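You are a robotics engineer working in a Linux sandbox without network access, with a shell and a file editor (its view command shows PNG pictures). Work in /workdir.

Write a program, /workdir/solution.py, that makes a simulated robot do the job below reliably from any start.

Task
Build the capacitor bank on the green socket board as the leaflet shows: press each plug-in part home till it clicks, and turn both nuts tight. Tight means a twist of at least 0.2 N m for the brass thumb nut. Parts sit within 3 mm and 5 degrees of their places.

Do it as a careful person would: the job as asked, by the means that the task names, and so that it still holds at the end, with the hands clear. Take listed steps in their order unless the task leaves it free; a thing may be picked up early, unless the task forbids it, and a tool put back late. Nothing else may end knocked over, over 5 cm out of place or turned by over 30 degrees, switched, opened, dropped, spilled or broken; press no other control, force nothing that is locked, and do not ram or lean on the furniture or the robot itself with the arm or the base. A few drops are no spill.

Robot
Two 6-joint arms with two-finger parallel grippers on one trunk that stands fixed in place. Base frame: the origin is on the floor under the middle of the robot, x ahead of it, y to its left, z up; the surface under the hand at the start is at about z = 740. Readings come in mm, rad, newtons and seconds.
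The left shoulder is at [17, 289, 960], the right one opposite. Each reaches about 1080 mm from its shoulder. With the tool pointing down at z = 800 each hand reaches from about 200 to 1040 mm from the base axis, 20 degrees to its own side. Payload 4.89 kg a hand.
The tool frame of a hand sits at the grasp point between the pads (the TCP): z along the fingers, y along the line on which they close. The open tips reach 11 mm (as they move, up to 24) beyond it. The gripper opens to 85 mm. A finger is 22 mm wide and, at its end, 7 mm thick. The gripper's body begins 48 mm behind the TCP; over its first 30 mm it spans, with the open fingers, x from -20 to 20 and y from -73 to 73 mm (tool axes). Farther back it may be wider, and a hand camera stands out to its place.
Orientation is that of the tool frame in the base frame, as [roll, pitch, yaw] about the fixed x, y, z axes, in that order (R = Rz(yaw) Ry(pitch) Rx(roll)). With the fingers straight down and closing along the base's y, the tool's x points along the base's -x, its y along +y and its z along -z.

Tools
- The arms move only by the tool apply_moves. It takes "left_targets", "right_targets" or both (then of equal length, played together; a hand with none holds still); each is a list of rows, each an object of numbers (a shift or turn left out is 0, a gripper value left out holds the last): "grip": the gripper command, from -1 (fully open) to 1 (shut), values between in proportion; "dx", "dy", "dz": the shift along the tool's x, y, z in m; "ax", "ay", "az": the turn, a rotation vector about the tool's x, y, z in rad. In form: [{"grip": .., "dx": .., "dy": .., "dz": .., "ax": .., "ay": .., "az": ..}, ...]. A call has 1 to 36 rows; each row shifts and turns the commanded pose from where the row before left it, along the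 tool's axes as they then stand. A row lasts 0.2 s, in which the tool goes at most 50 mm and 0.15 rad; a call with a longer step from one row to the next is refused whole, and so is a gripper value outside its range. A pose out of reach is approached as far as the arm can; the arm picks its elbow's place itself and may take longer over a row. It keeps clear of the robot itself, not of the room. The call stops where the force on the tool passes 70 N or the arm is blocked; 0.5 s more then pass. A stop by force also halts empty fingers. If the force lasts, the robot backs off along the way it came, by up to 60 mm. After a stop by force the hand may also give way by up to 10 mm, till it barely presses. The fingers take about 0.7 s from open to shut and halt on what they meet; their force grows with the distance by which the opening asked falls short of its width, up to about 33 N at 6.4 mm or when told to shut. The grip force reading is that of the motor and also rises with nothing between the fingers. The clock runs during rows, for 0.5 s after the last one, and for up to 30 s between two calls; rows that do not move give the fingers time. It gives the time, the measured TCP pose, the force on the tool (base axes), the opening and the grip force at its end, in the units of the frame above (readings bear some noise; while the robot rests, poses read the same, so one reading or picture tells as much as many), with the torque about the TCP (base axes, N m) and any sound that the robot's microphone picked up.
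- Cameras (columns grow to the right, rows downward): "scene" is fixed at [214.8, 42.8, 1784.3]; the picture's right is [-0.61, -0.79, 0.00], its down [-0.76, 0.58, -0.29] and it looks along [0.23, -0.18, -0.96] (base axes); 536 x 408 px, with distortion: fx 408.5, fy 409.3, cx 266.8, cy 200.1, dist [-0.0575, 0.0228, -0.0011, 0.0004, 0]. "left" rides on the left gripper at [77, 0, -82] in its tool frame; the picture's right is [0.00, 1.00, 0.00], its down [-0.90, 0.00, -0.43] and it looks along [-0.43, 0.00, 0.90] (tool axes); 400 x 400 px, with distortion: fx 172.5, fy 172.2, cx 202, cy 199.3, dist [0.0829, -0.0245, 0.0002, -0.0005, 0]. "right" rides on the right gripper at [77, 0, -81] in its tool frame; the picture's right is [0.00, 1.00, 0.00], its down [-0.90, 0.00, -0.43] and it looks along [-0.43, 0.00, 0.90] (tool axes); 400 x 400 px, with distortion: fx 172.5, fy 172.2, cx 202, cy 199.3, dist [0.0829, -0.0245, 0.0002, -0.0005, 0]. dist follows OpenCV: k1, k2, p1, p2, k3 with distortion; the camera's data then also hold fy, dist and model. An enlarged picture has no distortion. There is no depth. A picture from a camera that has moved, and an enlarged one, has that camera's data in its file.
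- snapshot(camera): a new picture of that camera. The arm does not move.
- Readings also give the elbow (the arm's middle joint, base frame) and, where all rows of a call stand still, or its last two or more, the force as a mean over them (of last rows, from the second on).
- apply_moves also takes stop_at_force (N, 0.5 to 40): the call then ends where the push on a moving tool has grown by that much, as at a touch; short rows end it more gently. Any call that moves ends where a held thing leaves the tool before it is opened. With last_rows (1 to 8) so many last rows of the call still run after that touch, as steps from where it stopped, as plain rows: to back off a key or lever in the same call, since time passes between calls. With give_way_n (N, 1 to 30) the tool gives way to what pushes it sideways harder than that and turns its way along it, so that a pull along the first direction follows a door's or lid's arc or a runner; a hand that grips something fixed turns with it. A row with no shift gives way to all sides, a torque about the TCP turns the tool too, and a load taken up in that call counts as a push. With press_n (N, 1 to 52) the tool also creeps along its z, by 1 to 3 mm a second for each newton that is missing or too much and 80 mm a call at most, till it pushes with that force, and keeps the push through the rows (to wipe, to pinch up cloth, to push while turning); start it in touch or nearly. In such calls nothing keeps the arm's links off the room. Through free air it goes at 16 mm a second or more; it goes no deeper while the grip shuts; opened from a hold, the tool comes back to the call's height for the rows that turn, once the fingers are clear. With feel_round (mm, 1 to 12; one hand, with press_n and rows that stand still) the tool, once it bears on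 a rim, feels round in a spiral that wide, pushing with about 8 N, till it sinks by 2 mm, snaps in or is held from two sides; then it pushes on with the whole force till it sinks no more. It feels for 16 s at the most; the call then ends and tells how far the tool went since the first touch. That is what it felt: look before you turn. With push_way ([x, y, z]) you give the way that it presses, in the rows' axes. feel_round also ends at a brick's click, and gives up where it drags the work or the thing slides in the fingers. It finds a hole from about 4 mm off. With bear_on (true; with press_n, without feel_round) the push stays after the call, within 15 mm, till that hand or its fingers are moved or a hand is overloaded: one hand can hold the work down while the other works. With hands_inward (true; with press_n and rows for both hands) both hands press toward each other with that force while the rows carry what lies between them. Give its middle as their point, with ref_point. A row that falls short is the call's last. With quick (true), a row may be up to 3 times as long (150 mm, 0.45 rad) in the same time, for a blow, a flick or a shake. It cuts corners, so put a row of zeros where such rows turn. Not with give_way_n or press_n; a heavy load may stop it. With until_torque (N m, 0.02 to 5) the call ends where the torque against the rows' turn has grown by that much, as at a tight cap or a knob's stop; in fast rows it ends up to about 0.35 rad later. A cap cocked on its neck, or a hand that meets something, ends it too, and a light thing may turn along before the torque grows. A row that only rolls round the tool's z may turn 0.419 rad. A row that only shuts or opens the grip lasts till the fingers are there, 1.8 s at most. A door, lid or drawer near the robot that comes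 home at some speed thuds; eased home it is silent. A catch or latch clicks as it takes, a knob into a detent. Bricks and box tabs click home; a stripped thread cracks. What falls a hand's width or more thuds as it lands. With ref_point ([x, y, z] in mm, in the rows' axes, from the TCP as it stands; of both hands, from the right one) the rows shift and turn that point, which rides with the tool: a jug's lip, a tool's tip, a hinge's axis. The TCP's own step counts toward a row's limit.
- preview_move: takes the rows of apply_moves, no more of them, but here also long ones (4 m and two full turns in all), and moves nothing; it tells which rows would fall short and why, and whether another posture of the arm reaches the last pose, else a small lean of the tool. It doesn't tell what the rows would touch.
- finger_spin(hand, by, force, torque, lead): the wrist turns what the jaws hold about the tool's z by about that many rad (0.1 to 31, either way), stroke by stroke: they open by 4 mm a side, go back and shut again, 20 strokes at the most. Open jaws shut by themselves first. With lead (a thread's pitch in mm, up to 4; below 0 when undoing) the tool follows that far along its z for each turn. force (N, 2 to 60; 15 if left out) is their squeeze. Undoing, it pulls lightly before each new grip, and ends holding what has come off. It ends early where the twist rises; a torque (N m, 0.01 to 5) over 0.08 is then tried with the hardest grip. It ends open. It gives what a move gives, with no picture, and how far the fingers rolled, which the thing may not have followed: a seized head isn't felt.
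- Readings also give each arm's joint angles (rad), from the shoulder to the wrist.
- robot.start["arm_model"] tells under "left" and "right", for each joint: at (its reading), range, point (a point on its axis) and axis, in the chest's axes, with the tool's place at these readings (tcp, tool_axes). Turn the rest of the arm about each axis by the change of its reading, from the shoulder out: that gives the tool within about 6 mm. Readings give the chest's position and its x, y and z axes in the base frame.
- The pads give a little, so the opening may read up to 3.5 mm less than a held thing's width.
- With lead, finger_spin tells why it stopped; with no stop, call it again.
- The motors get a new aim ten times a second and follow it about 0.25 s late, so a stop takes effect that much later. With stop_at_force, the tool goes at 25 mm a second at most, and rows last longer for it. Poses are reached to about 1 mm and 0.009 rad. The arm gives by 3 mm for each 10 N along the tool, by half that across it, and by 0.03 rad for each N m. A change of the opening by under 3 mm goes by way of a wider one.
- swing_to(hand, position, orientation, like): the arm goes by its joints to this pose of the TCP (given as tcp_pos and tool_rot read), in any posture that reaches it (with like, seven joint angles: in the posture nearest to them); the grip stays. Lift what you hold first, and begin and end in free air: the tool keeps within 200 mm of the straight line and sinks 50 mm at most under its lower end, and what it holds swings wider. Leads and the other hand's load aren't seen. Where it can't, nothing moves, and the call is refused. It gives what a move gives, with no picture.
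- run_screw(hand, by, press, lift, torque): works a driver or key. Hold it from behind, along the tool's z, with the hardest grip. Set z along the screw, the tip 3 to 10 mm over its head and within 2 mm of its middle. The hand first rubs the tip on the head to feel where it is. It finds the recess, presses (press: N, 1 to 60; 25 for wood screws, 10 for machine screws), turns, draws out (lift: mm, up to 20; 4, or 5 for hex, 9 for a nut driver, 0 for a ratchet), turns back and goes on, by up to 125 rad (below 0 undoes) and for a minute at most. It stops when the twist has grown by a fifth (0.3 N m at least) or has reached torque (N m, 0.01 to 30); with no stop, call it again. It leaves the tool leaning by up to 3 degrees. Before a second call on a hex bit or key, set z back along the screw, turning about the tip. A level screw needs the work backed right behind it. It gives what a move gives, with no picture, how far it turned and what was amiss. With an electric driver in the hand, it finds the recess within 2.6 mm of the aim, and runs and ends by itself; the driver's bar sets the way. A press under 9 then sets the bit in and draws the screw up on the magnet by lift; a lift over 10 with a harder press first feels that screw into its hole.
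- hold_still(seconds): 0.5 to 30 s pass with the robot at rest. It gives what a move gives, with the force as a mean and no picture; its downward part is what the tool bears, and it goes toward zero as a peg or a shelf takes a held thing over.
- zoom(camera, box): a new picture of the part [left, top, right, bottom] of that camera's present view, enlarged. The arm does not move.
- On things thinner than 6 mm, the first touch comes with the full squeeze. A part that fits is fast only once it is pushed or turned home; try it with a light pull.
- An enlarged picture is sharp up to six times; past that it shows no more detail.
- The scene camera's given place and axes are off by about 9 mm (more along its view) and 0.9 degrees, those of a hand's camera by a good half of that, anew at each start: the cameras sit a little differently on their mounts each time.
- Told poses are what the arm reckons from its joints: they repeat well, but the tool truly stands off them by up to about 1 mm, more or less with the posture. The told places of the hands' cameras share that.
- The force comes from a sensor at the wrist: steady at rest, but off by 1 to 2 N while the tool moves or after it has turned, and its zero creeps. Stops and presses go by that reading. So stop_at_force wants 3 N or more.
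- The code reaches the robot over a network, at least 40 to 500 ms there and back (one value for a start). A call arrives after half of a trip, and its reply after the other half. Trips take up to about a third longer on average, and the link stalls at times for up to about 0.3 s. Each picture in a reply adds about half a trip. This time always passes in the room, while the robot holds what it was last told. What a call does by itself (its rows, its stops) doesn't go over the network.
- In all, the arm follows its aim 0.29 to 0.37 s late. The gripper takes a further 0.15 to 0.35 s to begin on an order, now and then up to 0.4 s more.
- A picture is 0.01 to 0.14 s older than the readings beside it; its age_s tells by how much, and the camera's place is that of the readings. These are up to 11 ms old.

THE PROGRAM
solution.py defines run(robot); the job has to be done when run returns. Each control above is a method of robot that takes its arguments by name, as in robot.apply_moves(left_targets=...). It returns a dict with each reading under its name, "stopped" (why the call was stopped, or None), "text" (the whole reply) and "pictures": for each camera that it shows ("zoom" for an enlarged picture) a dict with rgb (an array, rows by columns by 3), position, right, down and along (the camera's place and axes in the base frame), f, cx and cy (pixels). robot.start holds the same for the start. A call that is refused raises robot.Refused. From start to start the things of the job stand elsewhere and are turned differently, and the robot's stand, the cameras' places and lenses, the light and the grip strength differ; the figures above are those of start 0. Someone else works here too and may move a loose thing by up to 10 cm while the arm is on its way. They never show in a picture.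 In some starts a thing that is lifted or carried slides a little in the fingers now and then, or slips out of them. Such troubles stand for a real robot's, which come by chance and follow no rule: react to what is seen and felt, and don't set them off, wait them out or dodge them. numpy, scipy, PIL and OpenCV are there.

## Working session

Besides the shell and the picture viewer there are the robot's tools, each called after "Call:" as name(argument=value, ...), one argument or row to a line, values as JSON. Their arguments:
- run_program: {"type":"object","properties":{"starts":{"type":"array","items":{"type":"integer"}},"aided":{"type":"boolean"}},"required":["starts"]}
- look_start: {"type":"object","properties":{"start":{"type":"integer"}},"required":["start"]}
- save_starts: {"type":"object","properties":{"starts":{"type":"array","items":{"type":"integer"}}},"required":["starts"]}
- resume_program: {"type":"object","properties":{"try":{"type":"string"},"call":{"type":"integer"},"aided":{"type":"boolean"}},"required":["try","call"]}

Start 0 reads:
t: 0.0
left_tcp_pos: [613.0, 98.3, 1039.5]
left_tool_rot: [3.142, 0.002, -3.141]
left_force: [0.0, 0.0, 0.0]
left_moment: [0.0, 0.0, 0.0]
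left_grip_width: 85.3
left_gripper_force: 0.1
left_joint angles: [0.316, 0.339, 0.0, 1.436, 1.777, 1.571, 0.316]
left_elbow: [191.9, 369.0, 1360.9]
right_tcp_pos: [529.0, -386.4, 1013.1]
right_tool_rot: [3.14, -0.002, 3.141]
right_force: [0.0, 0.0, 0.0]
right_moment: [0.0, 0.0, 0.0]
right_grip_width: 85.3
right_gripper_force: 0.0
right_joint angles: [-0.218, -0.045, 0.0, 1.951, 1.904, 1.569, -0.218]
right_elbow: [42.9, -409.0, 1385.1]
chest position: [-0.0, -0.1, 960.0]
chest axes: [[1.0, 0.0, 0.0], [0.0, 1.0, 0.0], [0.0, 0.0, 1.0]]
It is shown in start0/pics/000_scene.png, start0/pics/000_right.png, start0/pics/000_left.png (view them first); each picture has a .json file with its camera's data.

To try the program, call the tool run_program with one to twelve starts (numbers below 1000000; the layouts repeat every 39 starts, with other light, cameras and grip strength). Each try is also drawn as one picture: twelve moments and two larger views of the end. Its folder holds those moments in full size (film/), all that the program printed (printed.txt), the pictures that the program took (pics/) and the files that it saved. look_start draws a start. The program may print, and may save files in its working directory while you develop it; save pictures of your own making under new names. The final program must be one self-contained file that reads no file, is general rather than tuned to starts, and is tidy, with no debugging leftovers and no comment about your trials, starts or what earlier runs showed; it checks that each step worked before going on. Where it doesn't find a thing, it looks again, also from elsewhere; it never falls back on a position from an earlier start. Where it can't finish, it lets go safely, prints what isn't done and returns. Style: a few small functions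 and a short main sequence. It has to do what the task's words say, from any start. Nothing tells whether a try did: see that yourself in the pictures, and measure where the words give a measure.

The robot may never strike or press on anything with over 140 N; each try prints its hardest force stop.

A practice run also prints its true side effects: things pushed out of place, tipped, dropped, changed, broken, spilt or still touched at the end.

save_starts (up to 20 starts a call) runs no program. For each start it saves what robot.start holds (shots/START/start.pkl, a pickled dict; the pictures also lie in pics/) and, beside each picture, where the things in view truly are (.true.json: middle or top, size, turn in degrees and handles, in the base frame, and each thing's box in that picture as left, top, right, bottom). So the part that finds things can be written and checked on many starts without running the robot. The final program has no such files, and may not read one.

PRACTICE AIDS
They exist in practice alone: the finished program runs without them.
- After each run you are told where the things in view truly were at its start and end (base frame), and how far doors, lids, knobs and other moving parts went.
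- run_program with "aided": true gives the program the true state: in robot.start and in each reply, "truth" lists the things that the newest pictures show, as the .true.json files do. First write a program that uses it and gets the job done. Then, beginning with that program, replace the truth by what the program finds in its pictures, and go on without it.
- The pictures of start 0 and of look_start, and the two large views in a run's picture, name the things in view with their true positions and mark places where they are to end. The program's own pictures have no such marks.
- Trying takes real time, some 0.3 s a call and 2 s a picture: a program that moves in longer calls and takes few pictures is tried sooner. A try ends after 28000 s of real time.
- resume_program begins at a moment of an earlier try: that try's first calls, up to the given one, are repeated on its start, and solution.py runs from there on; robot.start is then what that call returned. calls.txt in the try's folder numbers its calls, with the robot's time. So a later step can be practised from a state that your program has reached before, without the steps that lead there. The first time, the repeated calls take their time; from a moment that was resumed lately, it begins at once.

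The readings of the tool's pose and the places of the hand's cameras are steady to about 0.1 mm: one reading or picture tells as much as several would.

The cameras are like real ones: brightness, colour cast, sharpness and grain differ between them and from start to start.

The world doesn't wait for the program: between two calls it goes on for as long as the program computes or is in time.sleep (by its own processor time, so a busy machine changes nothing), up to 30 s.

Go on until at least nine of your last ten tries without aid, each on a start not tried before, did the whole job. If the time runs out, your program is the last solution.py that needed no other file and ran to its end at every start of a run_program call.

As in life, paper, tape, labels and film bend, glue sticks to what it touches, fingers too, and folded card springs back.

```bash
cd /workdir; ls -laR . | head -50; cat start0/pics/*.json; nproc; free -g; python3 -c "import cv2, scipy, numpy; print(cv2.__version__, scipy.__version__, numpy.__version__)"; pip list 2>/dev/null
```

```text
.:
total 16
drwxr-xr-x  4 agent agent 4096 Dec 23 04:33 .
drwxr-xr-x 22 root  root  4096 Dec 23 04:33 ..
drwxr-xr-x  2 agent agent 4096 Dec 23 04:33 pics
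drwxr-xr-x  3 agent agent 4096 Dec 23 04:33 start0

./pics:
total 8
drwxr-xr-x 2 agent agent 4096 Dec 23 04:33 .
drwxr-xr-x 4 agent agent 4096 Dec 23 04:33 ..

./start0:
total 12
drwxr-xr-x 3 agent agent 4096 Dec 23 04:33 .
drwxr-xr-x 4 agent agent 4096 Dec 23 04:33 ..
drwxr-xr-x 2 agent agent 4096 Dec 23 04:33 pics

./start0/pics:
total 776
drwxr-xr-x 2 agent agent   4096 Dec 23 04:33 .
drwxr-xr-x 3 agent agent   4096 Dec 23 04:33 ..
-rw-r--r-- 1 agent agent    271 Jan  1  1970 000_left.json
-rw-r--r-- 1 agent agent 230224 Jan  1  1970 000_left.png
-rw-r--r-- 1 agent agent    270 Jan  1  1970 000_right.json
-rw-r--r-- 1 agent agent 194429 Jan  1  1970 000_right.png
-rw-r--r-- 1 agent agent    273 Jan  1  1970 000_scene.json
-rw-r--r-- 1 agent agent 341064 Jan  1  1970 000_scene.png
{"position": [534.6, 97.1, 1121.0], "right": [-0.0002, 1.0, 0.0001], "down": [0.9025, 0.0001, 0.4306], "along": [0.4306, 0.0002, -0.9025], "f": 172.5, "cx": 202.0, "cy": 199.3, "fy": 172.2, "dist": [0.0829, -0.0245, 0.0002, -0.0005, 0], "model": "radial", "age_s": 0.024}{"position": [451.9, -386.0, 1094.7], "right": [-0.0, 1.0, 0.002], "down": [0.9039, -0.0008, 0.4278], "along": [0.4278, 0.0018, -0.9039], "f": 172.5, "cx": 202.0, "cy": 199.3, "fy": 172.2, "dist": [0.0829, -0.0245, 0.0002, -0.0005, 0], "model": "radial", "age_s": 0.051}{"position": [214.8, 42.8, 1784.3], "right": [-0.611, -0.7916, 0.0], "down": [-0.7568, 0.5841, -0.2935], "along": [0.2324, -0.1793, -0.9559], "f": 408.5, "cx": 266.8, "cy": 200.1, "fy": 409.3, "dist": [-0.0575, 0.0228, -0.0011, 0.0004, 0], "model": "radial", "age_s": 0.09}2
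               total        used        free      shared  buff/cache   available
Mem:               3           0           3           0           0           3
Swap:              0           0           0
4.12.0 1.16.1 2.3.5
```

View /workdir/start0/pics/000_scene.png

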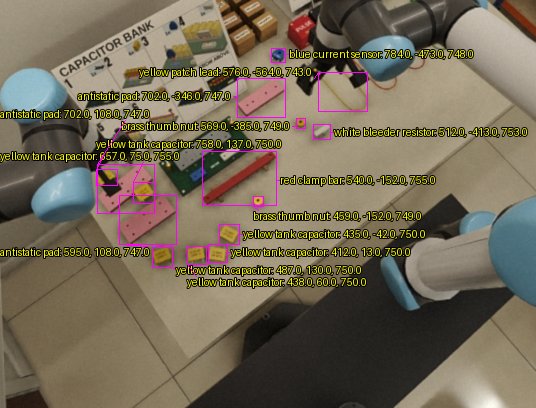

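View /workdir/start0/pics/000_right.png

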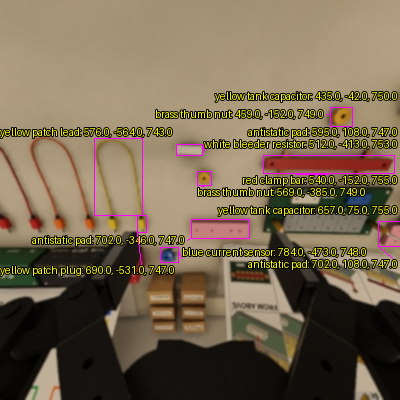

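View /workdir/start0/pics/000_left.png

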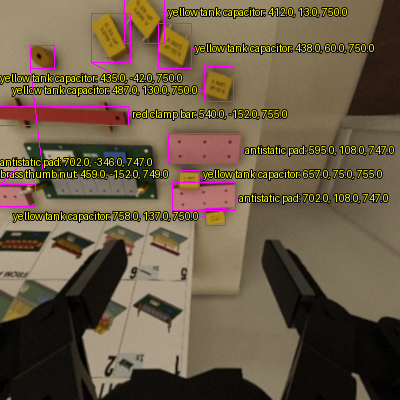

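Call:
save_starts(
  starts=[0,1,2,3,4,5,6,7,8,9,10,11,12,13,14,15,16,17,18,19],
)

```text
shots/0: start.pkl, pics/000_scene.true.json, pics/000_right.true.json, pics/000_left.true.json
shots/1: start.pkl, pics/000_scene.true.json, pics/000_right.true.json, pics/000_left.true.json
shots/2: start.pkl, pics/000_scene.true.json, pics/000_right.true.json, pics/000_left.true.json
shots/3: start.pkl, pics/000_scene.true.json, pics/000_right.true.json, pics/000_left.true.json
shots/4: start.pkl, pics/000_scene.true.json, pics/000_right.true.json, pics/000_left.true.json
shots/5: start.pkl, pics/000_scene.true.json, pics/000_right.true.json, pics/000_left.true.json
shots/6: start.pkl, pics/000_scene.true.json, pics/000_right.true.json, pics/000_left.true.json
shots/7: start.pkl, pics/000_scene.true.json, pics/000_right.true.json, pics/000_left.true.json
shots/8: start.pkl, pics/000_scene.true.json, pics/000_right.true.json, pics/000_left.true.json
shots/9: start.pkl, pics/000_scene.true.json, pics/000_right.true.json, pics/000_left.true.json
shots/10: start.pkl, pics/000_scene.true.json, pics/000_right.true.json, pics/000_left.true.json
shots/11: start.pkl, pics/000_scene.true.json, pics/000_right.true.json, pics/000_left.true.json
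shots/12: start.pkl, pics/000_scene.true.json, pics/000_right.true.json, pics/000_left.true.json
shots/13: start.pkl, pics/000_scene.true.json, pics/000_right.true.json, pics/000_left.true.json
shots/14: start.pkl, pics/000_scene.true.json, pics/000_right.true.json, pics/000_left.true.json
shots/15: start.pkl, pics/000_scene.true.json, pics/000_right.true.json, pics/000_left.true.json
shots/16: start.pkl, pics/000_scene.true.json, pics/000_right.true.json, pics/000_left.true.json
shots/17: start.pkl, pics/000_scene.true.json, pics/000_right.true.json, pics/000_left.true.json
shots/18: start.pkl, pics/000_scene.true.json, pics/000_right.true.json, pics/000_left.true.json
shots/19: start.pkl, pics/000_scene.true.json, pics/000_right.true.json, pics/000_left.true.json
```

Call:
look_start(
  start=1,
)

```text
t: 0.0
left_tcp_pos: [537.3, 159.4, 1004.9]
left_tool_rot: [3.141, 0.002, 3.14]
left_force: [0.0, 0.0, 0.0]
left_moment: [0.0, 0.0, 0.0]
left_grip_width: 85.2
left_gripper_force: 0.0
left_joint angles: [0.251, 0.138, 0.0, 1.782, 1.922, 1.571, 0.25]
left_elbow: [115.0, 398.9, 1380.9]
right_tcp_pos: [524.2, -198.0, 1071.6]
right_tool_rot: [3.142, 0.0, -3.14]
right_force: [0.0, 0.0, 0.0]
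right_moment: [0.0, 0.0, 0.0]
right_grip_width: 85.2
right_gripper_force: 0.0
right_joint angles: [0.183, 0.026, 0.0, 1.726, 1.752, 1.571, 0.182]
right_elbow: [69.9, -410.9, 1385.1]
chest position: [0.1, -0.0, 960.0]
chest axes: [[1.0, 0.0, 0.0], [0.0, 1.0, 0.0], [0.0, 0.0, 1.0]]
pictures: runs/002_start1/pics/000_scene.png, runs/002_start1/pics/000_right.png, runs/002_start1/pics/000_left.png
```

```bash
cd /workdir; ls -R shots/0; cat shots/0/pics/000_scene.true.json; echo; cat shots/0/pics/000_left.true.json; python3 -c "
import pickle
d=pickle.load(open('shots/0/start.pkl','rb'))
for k,v in d.items():
    if k=='pictures':
        for c,p in v.items(): print(c,{a:(b if a!='rgb' else b.shape) for a,b in p.items()})
    else: print(k,v)
"
```

```text
shots/0:
pics
start.pkl

shots/0/pics:
000_left.json
000_left.png
000_left.true.json
000_right.json
000_right.png
000_right.true.json
000_scene.json
000_scene.png
000_scene.true.json
{"time_s": 0.0, "things": [{"name": "red clamp bar", "centre": [540.0, -152.0, 755.0], "size": [228.0, 22.0, 10.0], "yaw": -91.0, "tilt": 0, "foot_top_z": [750.0, 760.0], "box": [202, 151, 276, 205]}, {"name": "yellow tank capacitor", "centre": [657.0, 75.0, 755.0], "size": [20.0, 42.0, 40.0], "yaw": 179.0, "tilt": 56, "foot_top_z": [735.0, 775.0], "box": [133, 182, 154, 203]}, {"name": "yellow tank capacitor", "centre": [435.0, -42.0, 750.0], "size": [20.0, 42.0, 40.0], "yaw": 115.0, "tilt": 90, "foot_top_z": [740.0, 760.0], "box": [219, 224, 239, 244]}, {"name": "yellow tank capacitor", "centre": [412.0, 13.0, 750.0], "size": [20.0, 42.0, 40.0], "yaw": 52.0, "tilt": 90, "foot_top_z": [740.0, 760.0], "box": [208, 244, 227, 262]}, {"name": "yellow tank capacitor", "centre": [487.0, 130.0, 750.0], "size": [20.0, 42.0, 40.0], "yaw": -15.0, "tilt":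 90, "foot_top_z": [740.0, 760.0], "box": [152, 247, 172, 267]}, {"name": "yellow tank capacitor", "centre": [758.0, 137.0, 750.0], "size": [20.0, 42.0, 40.0], "yaw": 178.0, "tilt": 90, "foot_top_z": [740.0, 760.0], "box": [96, 169, 117, 185]}, {"name": "yellow tank capacitor", "centre": [438.0, 60.0, 750.0], "size": [20.0, 42.0, 40.0], "yaw": 144.0, "tilt": 90, "foot_top_z": [740.0, 760.0], "box": [187, 246, 206, 264]}, {"name": "blue current sensor", "centre": [784.0, -473.0, 748.0], "size": [34.0, 16.0, 42.0], "yaw": 18.0, "tilt": 90, "foot_top_z": [740.0, 756.0], "box": [271, 48, 285, 62]}, {"name": "white bleeder resistor", "centre": [512.0, -413.0, 753.0], "size": [48.0, 14.0, 27.0], "yaw": 88.0, "tilt": 0, "foot_top_z": [740.0, 766.0], "box": [313, 124, 330, 139]}, {"name": "brass thumb nut", "centre": [569.0, -385.0, 749.0], "size": [26.0, 26.0, 18.0], "yaw": -6.0, "tilt": 0, "foot_top_z": [740.0, 758.0], "box": [296, 118, 305, 128]}, {"name": "brass thumb nut", "centre": [459.0, -152.0, 749.0], "size": [26.0, 26.0, 18.0], "yaw": -72.0, "tilt": 0, "foot_top_z": [740.0, 758.0], "box": [253, 196, 263, 206]}, {"name": "antistatic pad", "centre": [595.0, 108.0, 747.0], "size": [140.0, 56.0, 15.0], "yaw": -90.0, "tilt": 0, "foot_top_z": [740.0, 755.0], "box": [119, 195, 176, 244]}, {"name": "antistatic pad", "centre": [702.0, 108.0, 747.0], "size": [140.0, 56.0, 15.0], "yaw": -86.0, "tilt": 0, "foot_top_z": [740.0, 755.0], "box": [97, 164, 154, 213]}, {"name": "antistatic pad", "centre": [702.0, -346.0, 747.0], "size": [136.0, 44.0, 15.0], "yaw": -90.0, "tilt": 0, "foot_top_z": [740.0, 755.0], "box": [237, 78, 285, 117]}, {"name": "yellow patch lead", "centre": [576.0, -564.0, 743.0], "corners": [[510.0, -540.0, 742.0], [510.0, -588.0, 742.0], [666.0, -597.0, 747.0],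 [666.0, -531.0, 747.0]], "top_z": 747.0, "box": [318, 72, 367, 111]}, {"name": "yellow patch plug", "centre": [690.0, -531.0, 747.0], "size": [14.0, 14.0, 47.0], "yaw": -90.0, "tilt": 90, "foot_top_z": [740.0, 754.0]}]}
{"time_s": 0.0, "things": [{"name": "red clamp bar", "centre": [540.0, -152.0, 755.0], "size": [228.0, 22.0, 10.0], "yaw": -91.0, "tilt": 0, "foot_top_z": [750.0, 760.0], "box": [-4, 106, 128, 125]}, {"name": "yellow tank capacitor", "centre": [657.0, 75.0, 755.0], "size": [20.0, 42.0, 40.0], "yaw": 179.0, "tilt": 56, "foot_top_z": [735.0, 775.0], "box": [179, 170, 199, 189]}, {"name": "yellow tank capacitor", "centre": [435.0, -42.0, 750.0], "size": [20.0, 42.0, 40.0], "yaw": 115.0, "tilt": 90, "foot_top_z": [740.0, 760.0], "box": [91, 13, 130, 62]}, {"name": "yellow tank capacitor", "centre": [412.0, 13.0, 750.0], "size": [20.0, 42.0, 40.0], "yaw": 52.0, "tilt": 90, "foot_top_z": [740.0, 760.0], "box": [124, -6, 164, 43]}, {"name": "yellow tank capacitor", "centre": [487.0, 130.0, 750.0], "size": [20.0, 42.0, 40.0], "yaw": -15.0, "tilt": 90, "foot_top_z": [740.0, 760.0], "box": [204, 66, 233, 101]}, {"name": "yellow tank capacitor", "centre": [758.0, 137.0, 750.0], "size": [20.0, 42.0, 40.0], "yaw": 178.0, "tilt": 90, "foot_top_z": [740.0, 760.0], "box": [205, 208, 225, 225]}, {"name": "yellow tank capacitor", "centre": [438.0, 60.0, 750.0], "size": [20.0, 42.0, 40.0], "yaw": 144.0, "tilt": 90, "foot_top_z": [740.0, 760.0], "box": [158, 23, 191, 68]}, {"name": "blue current sensor", "centre": [784.0, -473.0, 748.0], "size": [34.0, 16.0, 42.0], "yaw": 18.0, "tilt": 90, "foot_top_z": [740.0, 756.0]}, {"name": "white bleeder resistor", "centre": [512.0, -413.0, 753.0], "size": [48.0, 14.0, 27.0], "yaw": 88.0, "tilt": 0, "foot_top_z": [740.0, 766.0]}, {"name":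 "brass thumb nut", "centre": [569.0, -385.0, 749.0], "size": [26.0, 26.0, 18.0], "yaw": -6.0, "tilt": 0, "foot_top_z": [740.0, 758.0]}, {"name": "brass thumb nut", "centre": [459.0, -152.0, 749.0], "size": [26.0, 26.0, 18.0], "yaw": -72.0, "tilt": 0, "foot_top_z": [740.0, 758.0], "box": [30, 45, 54, 68]}, {"name": "antistatic pad", "centre": [595.0, 108.0, 747.0], "size": [140.0, 56.0, 15.0], "yaw": -90.0, "tilt": 0, "foot_top_z": [740.0, 755.0], "box": [168, 133, 241, 163]}, {"name": "antistatic pad", "centre": [702.0, 108.0, 747.0], "size": [140.0, 56.0, 15.0], "yaw": -86.0, "tilt": 0, "foot_top_z": [740.0, 755.0], "box": [172, 182, 235, 210]}, {"name": "antistatic pad", "centre": [702.0, -346.0, 747.0], "size": [136.0, 44.0, 15.0], "yaw": -90.0, "tilt": 0, "foot_top_z": [740.0, 755.0], "box": [-3, 184, 35, 206]}, {"name": "yellow patch lead", "centre": [576.0, -564.0, 743.0], "corners": [[510.0, -540.0, 742.0], [510.0, -588.0, 742.0], [666.0, -597.0, 747.0], [666.0, -531.0, 747.0]], "top_z": 747.0}, {"name": "yellow patch plug", "centre": [690.0, -531.0, 747.0], "size": [14.0, 14.0, 47.0], "yaw": -90.0, "tilt": 90, "foot_top_z": [740.0, 754.0]}]}stopped None
text t: 0.0
left_tcp_pos: [613.0, 98.3, 1039.5]
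left_tool_rot: [3.142, 0.002, -3.141]
left_force: [0.0, 0.0, 0.0]
left_moment: [0.0, 0.0, 0.0]
left_grip_width: 85.3
left_gripper_force: 0.1
left_joint angles: [0.316, 0.339, 0.0, 1.436, 1.777, 1.571, 0.316]
left_elbow: [191.9, 369.0, 1360.9]
right_tcp_pos: [529.0, -386.4, 1013.1]
right_tool_rot: [3.14, -0.002, 3.141]
right_force: [0.0, 0.0, 0.0]
right_moment: [0.0, 0.0, 0.0]
right_grip_width: 85.3
right_gripper_force: 0.0
right_joint angles: [-0.218, -0.045, 0.0, 1.951, 1.904, 1.569, -0.218]
right_elbow: [42.9, -409.0, 1385.1]
chest position: [-0.0, -0.1, 960.0]
chest axes: [[1.0, 0.0, 0.0], [0.0, 1.0, 0.0], [0.0, 0.0, 1.0]]
t 0.0
left_tcp_pos [613.0, 98.3, 1039.5]
left_tool_rot [3.142, 0.002, -3.141]
left_force [0.0, 0.0, 0.0]
left_moment [0.0, 0.0, 0.0]
left_grip_width 85.3
left_gripper_force 0.1
left_joint angles [0.316, 0.339, 0.0, 1.436, 1.777, 1.571, 0.316]
left_elbow [191.9, 369.0, 1360.9]
right_tcp_pos [529.0, -386.4, 1013.1]
right_tool_rot [3.14, -0.002, 3.141]
right_force [0.0, 0.0, 0.0]
right_moment [0.0, 0.0, 0.0]
right_grip_width 85.3
right_gripper_force 0.0
right_joint angles [-0.218, -0.045, 0.0, 1.951, 1.904, 1.569, -0.218]
right_elbow [42.9, -409.0, 1385.1]
chest position [-0.0, -0.1, 960.0]
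chest axes [[1.0, 0.0, 0.0], [0.0, 1.0, 0.0], [0.0, 0.0, 1.0]]
scene {'position': array([ 214.8,   42.8, 1784.3]), 'right': array([-0.611 , -0.7916,  0.    ]), 'down': array([-0.7568,  0.5841, -0.2935]), 'along': array([ 0.2324, -0.1793, -0.9559]), 'f': 408.5, 'cx': 266.8, 'cy': 200.1, 'fy': 409.3, 'dist': array([-0.0575,  0.0228, -0.0011,  0.0004,  0.    ]), 'model': 'radial', 'age_s': 0.09, 'rgb': (408, 536, 3)}
right {'position': array([ 451.9, -386. , 1094.7]), 'right': array([-0.   ,  1.   ,  0.002]), 'down': array([ 9.039e-01, -8.000e-04,  4.278e-01]), 'along': array([ 0.4278,  0.0018, -0.9039]), 'f': 172.5, 'cx': 202.0, 'cy': 199.3, 'fy': 172.2, 'dist': array([ 0.0829, -0.0245,  0.0002, -0.0005,  0.    ]), 'model': 'radial', 'age_s': 0.051, 'rgb': (400, 400, 3)}
left {'position': array([ 534.6,   97.1, 1121. ]), 'right': array([-2.e-04,  1.e+00,  1.e-04]), 'down': array([9.025e-01, 1.000e-04, 4.306e-01]), 'along': array([ 4.306e-01,  2.000e-04, -9.025e-01]), 'f': 172.5, 'cx': 202.0, 'cy': 199.3, 'fy': 172.2, 'dist': array([ 0.0829, -0.0245,  0.0002, -0.0005,  0.    ]), 'model': 'radial', 'age_s': 0.024, 'rgb': (400, 400, 3)}
arm_model {'left': {'at': [0.3159, 0.33894, 0.0, 1.43606, 1.7764, 1.57062, 0.3166], 'range': [[-2.96706, 2.96706], [-1.65806, 1.95477], [0.0, 0.0], [0.03491, 2.86234], [-1.15192, 4.76475], [-2.96706, 2.96706], [-3.05433, 3.05433]], 'point': [[60.0, 420.0, 0.0], [17.1, 288.8, 0.0], [17.1, 288.8, 0.0], [192.1, 369.4, 400.8], [557.0, 250.2, 321.4], [517.5, 129.4, 321.4], [612.7, 98.3, 221.5]], 'axis': [[0.0, 0.0, -1.0], [0.3107, 0.9505, 0.0], [0.0, 0.0, 0.0], [0.3107, 0.9505, 0.0], [-0.3107, -0.9505, 0.0], [0.9505, -0.3107, 0.0015], [-0.0014, 0.0006, 1.0]], 'slides': [False, False, False, False, False, False, False], 'tcp': [612.9, 98.2, 79.5], 'tool_axes':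 [[-1.0, -0.0007, -0.0014], [-0.0007, 1.0, -0.0006], [0.0014, -0.0006, -1.0]]}, 'right': {'at': [-0.21782, -0.04503, 0.0, 1.95163, 1.90468, 1.56975, -0.21852], 'range': [[-2.96706, 2.96706], [-1.65806, 1.95477], [0.0, 0.0], [0.03491, 2.86234], [-1.15192, 4.76475], [-2.96706, 2.96706], [-3.05433, 3.05433]], 'point': [[60.0, -420.0, 0.0], [89.8, -285.3, 0.0], [89.8, -285.3, 0.0], [42.9, -409.0, 424.6], [404.2, -489.0, 295.4], [431.7, -365.0, 295.4], [529.1, -386.5, 195.2]], 'axis': [[0.0, 0.0, 1.0], [0.2162, 0.9764, 0.0], [0.0, 0.0, 0.0], [0.2162, 0.9764, 0.0], [-0.2162, -0.9764, 0.0], [-0.9764, 0.2162, 0.0019], [-0.0017, 0.0014, -1.0]], 'slides': [False, False, False, False, False, False, False], 'tcp': [528.9, -386.3, 53.1], 'tool_axes': [[-1.0, -0.0005, 0.0017], [-0.0005, 1.0, 0.0014], [-0.0017, 0.0014, -1.0]]}}
```

Call:
save_starts(
  starts=[20,21,22,23,24,25,26,27,28,29,30,31,32,33,34,35,36,37,38],
)

```text
shots/20: start.pkl, pics/000_scene.true.json, pics/000_right.true.json, pics/000_left.true.json
shots/21: start.pkl, pics/000_scene.true.json, pics/000_right.true.json, pics/000_left.true.json
shots/22: start.pkl, pics/000_scene.true.json, pics/000_right.true.json, pics/000_left.true.json
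shots/23: start.pkl, pics/000_scene.true.json, pics/000_right.true.json, pics/000_left.true.json
shots/24: start.pkl, pics/000_scene.true.json, pics/000_right.true.json, pics/000_left.true.json
shots/25: start.pkl, pics/000_scene.true.json, pics/000_right.true.json, pics/000_left.true.json
shots/26: start.pkl, pics/000_scene.true.json, pics/000_right.true.json, pics/000_left.true.json
shots/27: start.pkl, pics/000_scene.true.json, pics/000_right.true.json, pics/000_left.true.json
shots/28: start.pkl, pics/000_scene.true.json, pics/000_right.true.json, pics/000_left.true.json
shots/29: start.pkl, pics/000_scene.true.json, pics/000_right.true.json, pics/000_left.true.json
shots/30: start.pkl, pics/000_scene.true.json, pics/000_right.true.json, pics/000_left.true.json
shots/31: start.pkl, pics/000_scene.true.json, pics/000_right.true.json, pics/000_left.true.json
shots/32: start.pkl, pics/000_scene.true.json, pics/000_right.true.json, pics/000_left.true.json
shots/33: start.pkl, pics/000_scene.true.json, pics/000_right.true.json, pics/000_left.true.json
shots/34: start.pkl, pics/000_scene.true.json, pics/000_right.true.json, pics/000_left.true.json
shots/35: start.pkl, pics/000_scene.true.json, pics/000_right.true.json, pics/000_left.true.json
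shots/36: start.pkl, pics/000_scene.true.json, pics/000_right.true.json, pics/000_left.true.json
shots/37: start.pkl, pics/000_scene.true.json, pics/000_right.true.json, pics/000_left.true.json
shots/38: start.pkl, pics/000_scene.true.json, pics/000_right.true.json, pics/000_left.true.json
```

```bash
cd /workdir; mkdir -p dev view; cat > dev/mont.py <<'E'
import pickle,sys,numpy as np,cv2
def load(s): return pickle.load(open(f'/workdir/shots/{s}/start.pkl','rb'))
for g in range(0,39,6):
    ims=[]
    for s in range(g,g+6):
        if s<39:
            im=load(s)['pictures']['scene']['rgb'].copy()
        else: im=np.zeros_like(im)
        im=cv2.resize(im,(670,510),interpolation=cv2.INTER_CUBIC)
        cv2.putText(im,str(s),(5,25),0,1,(255,0,0),2)
        ims.append(im)
    M=np.vstack([np.hstack(ims[:3]),np.hstack(ims[3:])])
    cv2.imwrite(f'/workdir/view/scene{g}.png',M[:,:,::-1])
E
python3 dev/mont.py
cat > solution.py <<'E'
import numpy as np
def run(robot):
    for box in ([30,0,280,170],[50,30,170,120],[130,0,250,90],[100,70,220,160],[170,20,290,110],[140,100,280,210],[90,150,260,280],[220,30,380,150]):
        r=robot.zoom(camera='scene',box=box)
        p=r['pictures']['zoom']
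        print(box,{a:(b if a!='rgb' else b.shape) for a,b in p.items()})
    for box in ([0,200,200,400],[20,120,170,220]):
        r=robot.zoom(camera='left',box=box)
        p=r['pictures']['zoom']
        print(box,{a:(b if a!='rgb' else b.shape) for a,b in p.items()})
    print(r['text'])
E
```

```text
(no output)
```

Call:
run_program(
  starts=[0],
  aided=true,
)

```text
start 0: the program ran to its end; ended at 3 s after 10 calls; force stops 0; side effects: none; picture: runs/004_start0/film.png
truly, at the start (base frame, mm): red clamp bar middle [540.0, -152.0, 755.0], turned -91.0 degrees; yellow tank capacitor middle [657.0, 75.0, 755.0], turned 179.0 degrees; yellow tank capacitor middle [435.0, -42.0, 750.0], turned 115.0 degrees; yellow tank capacitor middle [412.0, 13.0, 750.0], turned 52.0 degrees; yellow tank capacitor middle [487.0, 130.0, 750.0], turned -15.0 degrees; yellow tank capacitor middle [758.0, 137.0, 750.0], turned 178.0 degrees; yellow tank capacitor middle [438.0, 60.0, 750.0], turned 144.0 degrees; blue current sensor middle [784.0, -473.0, 748.0], turned 18.0 degrees; white bleeder resistor middle [512.0, -413.0, 753.0], turned 88.0 degrees; brass thumb nut middle [569.0, -385.0, 749.0], turned -6.0 degrees; brass thumb nut middle [459.0, -152.0, 749.0], turned -72.0 degrees; antistatic pad middle [595.0, 108.0, 747.0], turned -90.0 degrees; antistatic pad middle [702.0, 108.0, 747.0], turned -86.0 degrees; antistatic pad middle [702.0, -346.0, 747.0], turned -90.0 degrees; yellow patch lead middle [576.0, -564.0, 743.0]; yellow patch plug middle [690.0, -531.0, 747.0], turned -90.0 degrees
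truly, at the end (base frame, mm): red clamp bar middle [540.0, -152.0, 755.0], turned -91.0 degrees; yellow tank capacitor middle [657.0, 75.0, 755.0], turned 179.0 degrees; yellow tank capacitor middle [435.0, -42.0, 750.0], turned 115.0 degrees; yellow tank capacitor middle [412.0, 13.0, 750.0], turned 52.0 degrees; yellow tank capacitor middle [487.0, 130.0, 750.0], turned -15.0 degrees; yellow tank capacitor middle [758.0, 137.0, 750.0], turned 178.0 degrees; yellow tank capacitor middle [438.0, 60.0, 750.0], turned 144.0 degrees; blue current sensor middle [784.0, -473.0, 748.0], turned 18.0 degrees; white bleeder resistor middle [512.0, -413.0, 753.0], turned 88.0 degrees; brass thumb nut middle [569.0, -385.0, 749.0], turned -6.0 degrees; brass thumb nut middle [459.0, -152.0, 749.0], turned -72.0 degrees; antistatic pad middle [595.0, 108.0, 747.0], turned -90.0 degrees; antistatic pad middle [702.0, 108.0, 747.0], turned -86.0 degrees; antistatic pad middle [702.0, -346.0, 747.0], turned -90.0 degrees; yellow patch lead middle [576.0, -564.0, 743.0]; yellow patch plug middle [690.0, -531.0, 747.0], turned -90.0 degrees
), 'right': array([-0.611 , -0.7916,  0.    ]), 'down': array([-0.7568,  0.5841, -0.2935]), 'along': array([ 0.2324, -0.1793, -0.9559]), 'f': 1759.9, 'cx': 955.0, 'cy': 750.5, 'age_s': 0.107, 'rgb': (408, 536, 3)}
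[130, 0, 250, 90] {'position': array([ 214.8,   42.8, 1784.3]), 'right': array([-0.611 , -0.7916,  0.    ]), 'down': array([-0.7568,  0.5841, -0.2935]), 'along': array([ 0.2324, -0.1793, -0.9559]), 'f': 1789.2, 'cx': 609.8, 'cy': 890.1, 'age_s': 0.069, 'rgb': (408, 536, 3)}
[100, 70, 220, 160] {'position': array([ 214.8,   42.8, 1784.3]), 'right': array([-0.611 , -0.7916,  0.    ]), 'down': array([-0.7568,  0.5841, -0.2935]), 'along': array([ 0.2324, -0.1793, -0.9559]), 'f': 1790.5, 'cx': 741.4, 'cy': 580.1, 'age_s': 0.089, 'rgb': (408, 536, 3)}
[170, 20, 290, 110] {'position': array([ 214.8,   42.8, 1784.3]), 'right': array([-0.611 , -0.7916,  0.    ]), 'down': array([-0.7568,  0.5841, -0.2935]), 'along': array([ 0.2324, -0.1793, -0.9559]), 'f': 1802.9, 'cx': 432.6, 'cy': 804.5, 'age_s': 0.072, 'rgb': (408, 536, 3)}
[140, 100, 280, 210] {'position': array([ 214.8,   42.8, 1784.3]), 'right': array([-0.611 , -0.7916,  0.    ]), 'down': array([-0.7568,  0.5841, -0.2935]), 'along': array([ 0.2324, -0.1793, -0.9559]), 'f': 1507.3, 'cx': 479.4, 'cy': 371.4, 'age_s': 0.101, 'rgb': (408, 536, 3)}
[90, 150, 260, 280] {'position': array([ 214.8,   42.8, 1784.3]), 'right': array([-0.611 , -0.7916,  0.    ]), 'down': array([-0.7568,  0.5841, -0.2935]), 'along': array([ 0.2324, -0.1793, -0.9559]), 'f': 1270.0, 'cx': 556.9, 'cy': 156.8, 'age_s': 0.084, 'rgb': (408, 536, 3)}
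[220, 30, 380, 150] {'position': array([ 214.8,   42.8, 1784.3]), 'right': array([-0.611 , -0.7916,  0.    ]), 'down': array([-0.7568,  0.5841, -0.2935]), 'along': array([ 0.2324, -0.1793, -0.9559]), 'f': 1353.2, 'cx': 156.4, 'cy': 571.4, 'age_s': 0.067, 'rgb': (408, 536, 3)}
[0, 200, 200, 400] {'position': array([ 534.6,   97.1, 1121. ]), 'right': array([-2.e-04,  1.e+00,  1.e-04]), 'down': array([9.025e-01, 1.000e-04, 4.307e-01]), 'along': array([ 4.307e-01,  2.000e-04, -9.025e-01]), 'f': 364.5, 'cx': 403.4, 'cy': -1.4, 'age_s': 0.03, 'rgb': (400, 400, 3)}
[20, 120, 170, 220] {'position': array([ 534.6,   97.1, 1121. ]), 'right': array([-2.e-04,  1.e+00,  1.e-04]), 'down': array([9.025e-01, 1.000e-04, 4.306e-01]), 'along': array([ 4.306e-01,  2.000e-04, -9.025e-01]), 'f': 491.7, 'cx': 489.5, 'cy': 281.7, 'age_s': 0.027, 'rgb': (400, 400, 3)}
2.85 times; it has an f, cx and cy of its own
```

View /workdir/view/scene0.png

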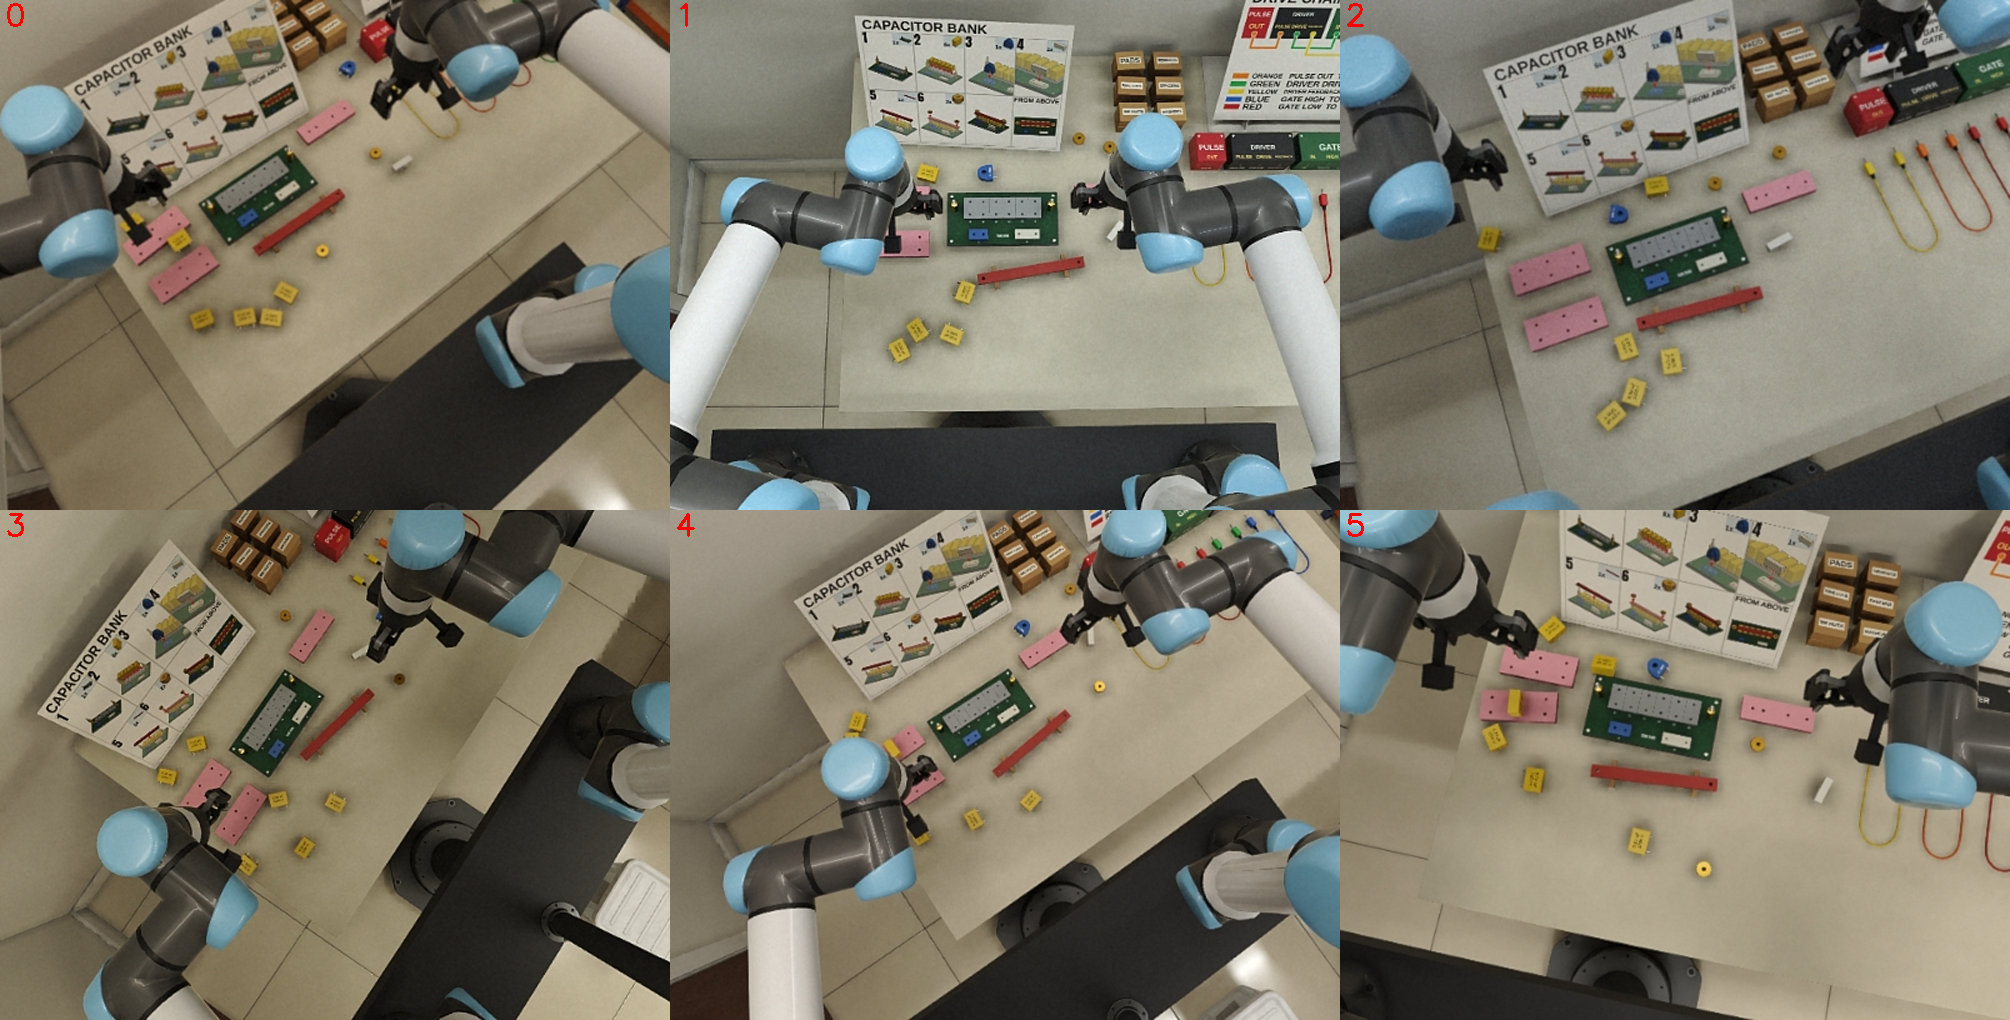

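```bash
cd /workdir; ls runs/004_start0 runs/004_start0/pics; cat runs/004_start0/calls.txt; tail -30 runs/004_start0/printed.txt; cat > dev/m.py <<'E'
import sys,cv2,numpy as np
# usage: m.py out cols scale files...
out=sys.argv[1]; cols=int(sys.argv[2]); sc=float(sys.argv[3]); fs=sys.argv[4:]
ims=[cv2.imread(f) for f in fs]
ims=[cv2.resize(i,None,fx=sc,fy=sc,interpolation=cv2.INTER_CUBIC if sc>1 else cv2.INTER_AREA) for i in ims]
H=max(i.shape[0] for i in ims); W=max(i.shape[1] for i in ims)
rows=(len(ims)+cols-1)//cols
M=np.zeros((rows*H,cols*W,3),np.uint8)
for k,i in enumerate(ims):
    cv2.putText(i,fs[k].split('/')[-1][:-4],(3,12),0,0.4,(255,0,255),1)
    M[k//cols*H:k//cols*H+i.shape[0],k%cols*W:k%cols*W+i.shape[1]]=i
cv2.imwrite('/workdir/view/'+out+'.png',M)
E
python3 dev/m.py a 3 1.2 runs/004_start0/pics/00[1-9]*.png
```

```text
runs/004_start0:
calls.txt
film
film.png
pics
printed.txt
solution.py

runs/004_start0/pics:
000_left.json
000_left.png
000_right.json
000_right.png
000_scene.json
000_scene.png
001_zoom.json
001_zoom.png
002_zoom.json
002_zoom.png
003_zoom.json
003_zoom.png
004_zoom.json
004_zoom.png
005_zoom.json
005_zoom.png
006_zoom.json
006_zoom.png
007_zoom.json
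007_zoom.png
008_zoom.json
008_zoom.png
009_zoom.json
009_zoom.png
010_zoom.json
010_zoom.png
1 0.1 s zoom
2 0.3 s zoom
3 0.6 s zoom
4 0.8 s zoom
5 1.1 s zoom
6 1.3 s zoom
7 1.5 s zoom
8 2.0 s zoom
9 2.2 s zoom
10 2.4 s zoom
[30, 0, 280, 170] {'position': array([ 214.8,   42.8, 1784.3]), 'right': array([-0.611 , -0.7916,  0.    ]), 'down': array([-0.7568,  0.5841, -0.2935]), 'along': array([ 0.2324, -0.1793, -0.9559]), 'f': 853.5, 'cx': 508.1, 'cy': 449.4, 'age_s': 0.067, 'rgb': (408, 536, 3)}
[50, 30, 170, 120] {'position': array([ 214.8,   42.8, 1784.3]), 'right': array([-0.611 , -0.7916,  0.    ]), 'down': array([-0.7568,  0.5841, -0.2935]), 'along': array([ 0.2324, -0.1793, -0.9559]), 'f': 1759.9, 'cx': 955.0, 'cy': 750.5, 'age_s': 0.107, 'rgb': (408, 536, 3)}
[130, 0, 250, 90] {'position': array([ 214.8,   42.8, 1784.3]), 'right': array([-0.611 , -0.7916,  0.    ]), 'down': array([-0.7568,  0.5841, -0.2935]), 'along': array([ 0.2324, -0.1793, -0.9559]), 'f': 1789.2, 'cx': 609.8, 'cy': 890.1, 'age_s': 0.069, 'rgb': (408, 536, 3)}
[100, 70, 220, 160] {'position': array([ 214.8,   42.8, 1784.3]), 'right': array([-0.611 , -0.7916,  0.    ]), 'down': array([-0.7568,  0.5841, -0.2935]), 'along': array([ 0.2324, -0.1793, -0.9559]), 'f': 1790.5, 'cx': 741.4, 'cy': 580.1, 'age_s': 0.089, 'rgb': (408, 536, 3)}
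[170, 20, 290, 110] {'position': array([ 214.8,   42.8, 1784.3]), 'right': array([-0.611 , -0.7916,  0.    ]), 'down': array([-0.7568,  0.5841, -0.2935]), 'along': array([ 0.2324, -0.1793, -0.9559]), 'f': 1802.9, 'cx': 432.6, 'cy': 804.5, 'age_s': 0.072, 'rgb': (408, 536, 3)}
[140, 100, 280, 210] {'position': array([ 214.8,   42.8, 1784.3]), 'right': array([-0.611 , -0.7916,  0.    ]), 'down': array([-0.7568,  0.5841, -0.2935]), 'along': array([ 0.2324, -0.1793, -0.9559]), 'f': 1507.3, 'cx': 479.4, 'cy': 371.4, 'age_s': 0.101, 'rgb': (408, 536, 3)}
[90, 150, 260, 280] {'position': array([ 214.8,   42.8, 1784.3]), 'right': array([-0.611 , -0.7916,  0.    ]), 'down': array([-0.7568,  0.5841, -0.2935]), 'along': array([ 0.2324, -0.1793, -0.9559]), 'f': 1270.0, 'cx': 556.9, 'cy': 156.8, 'age_s': 0.084, 'rgb': (408, 536, 3)}
[220, 30, 380, 150] {'position': array([ 214.8,   42.8, 1784.3]), 'right': array([-0.611 , -0.7916,  0.    ]), 'down': array([-0.7568,  0.5841, -0.2935]), 'along': array([ 0.2324, -0.1793, -0.9559]), 'f': 1353.2, 'cx': 156.4, 'cy': 571.4, 'age_s': 0.067, 'rgb': (408, 536, 3)}
[0, 200, 200, 400] {'position': array([ 534.6,   97.1, 1121. ]), 'right': array([-2.e-04,  1.e+00,  1.e-04]), 'down': array([9.025e-01, 1.000e-04, 4.307e-01]), 'along': array([ 4.307e-01,  2.000e-04, -9.025e-01]), 'f': 364.5, 'cx': 403.4, 'cy': -1.4, 'age_s': 0.03, 'rgb': (400, 400, 3)}
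[20, 120, 170, 220] {'position': array([ 534.6,   97.1, 1121. ]), 'right': array([-2.e-04,  1.e+00,  1.e-04]), 'down': array([9.025e-01, 1.000e-04, 4.306e-01]), 'along': array([ 4.306e-01,  2.000e-04, -9.025e-01]), 'f': 491.7, 'cx': 489.5, 'cy': 281.7, 'age_s': 0.027, 'rgb': (400, 400, 3)}
2.85 times; it has an f, cx and cy of its own
```

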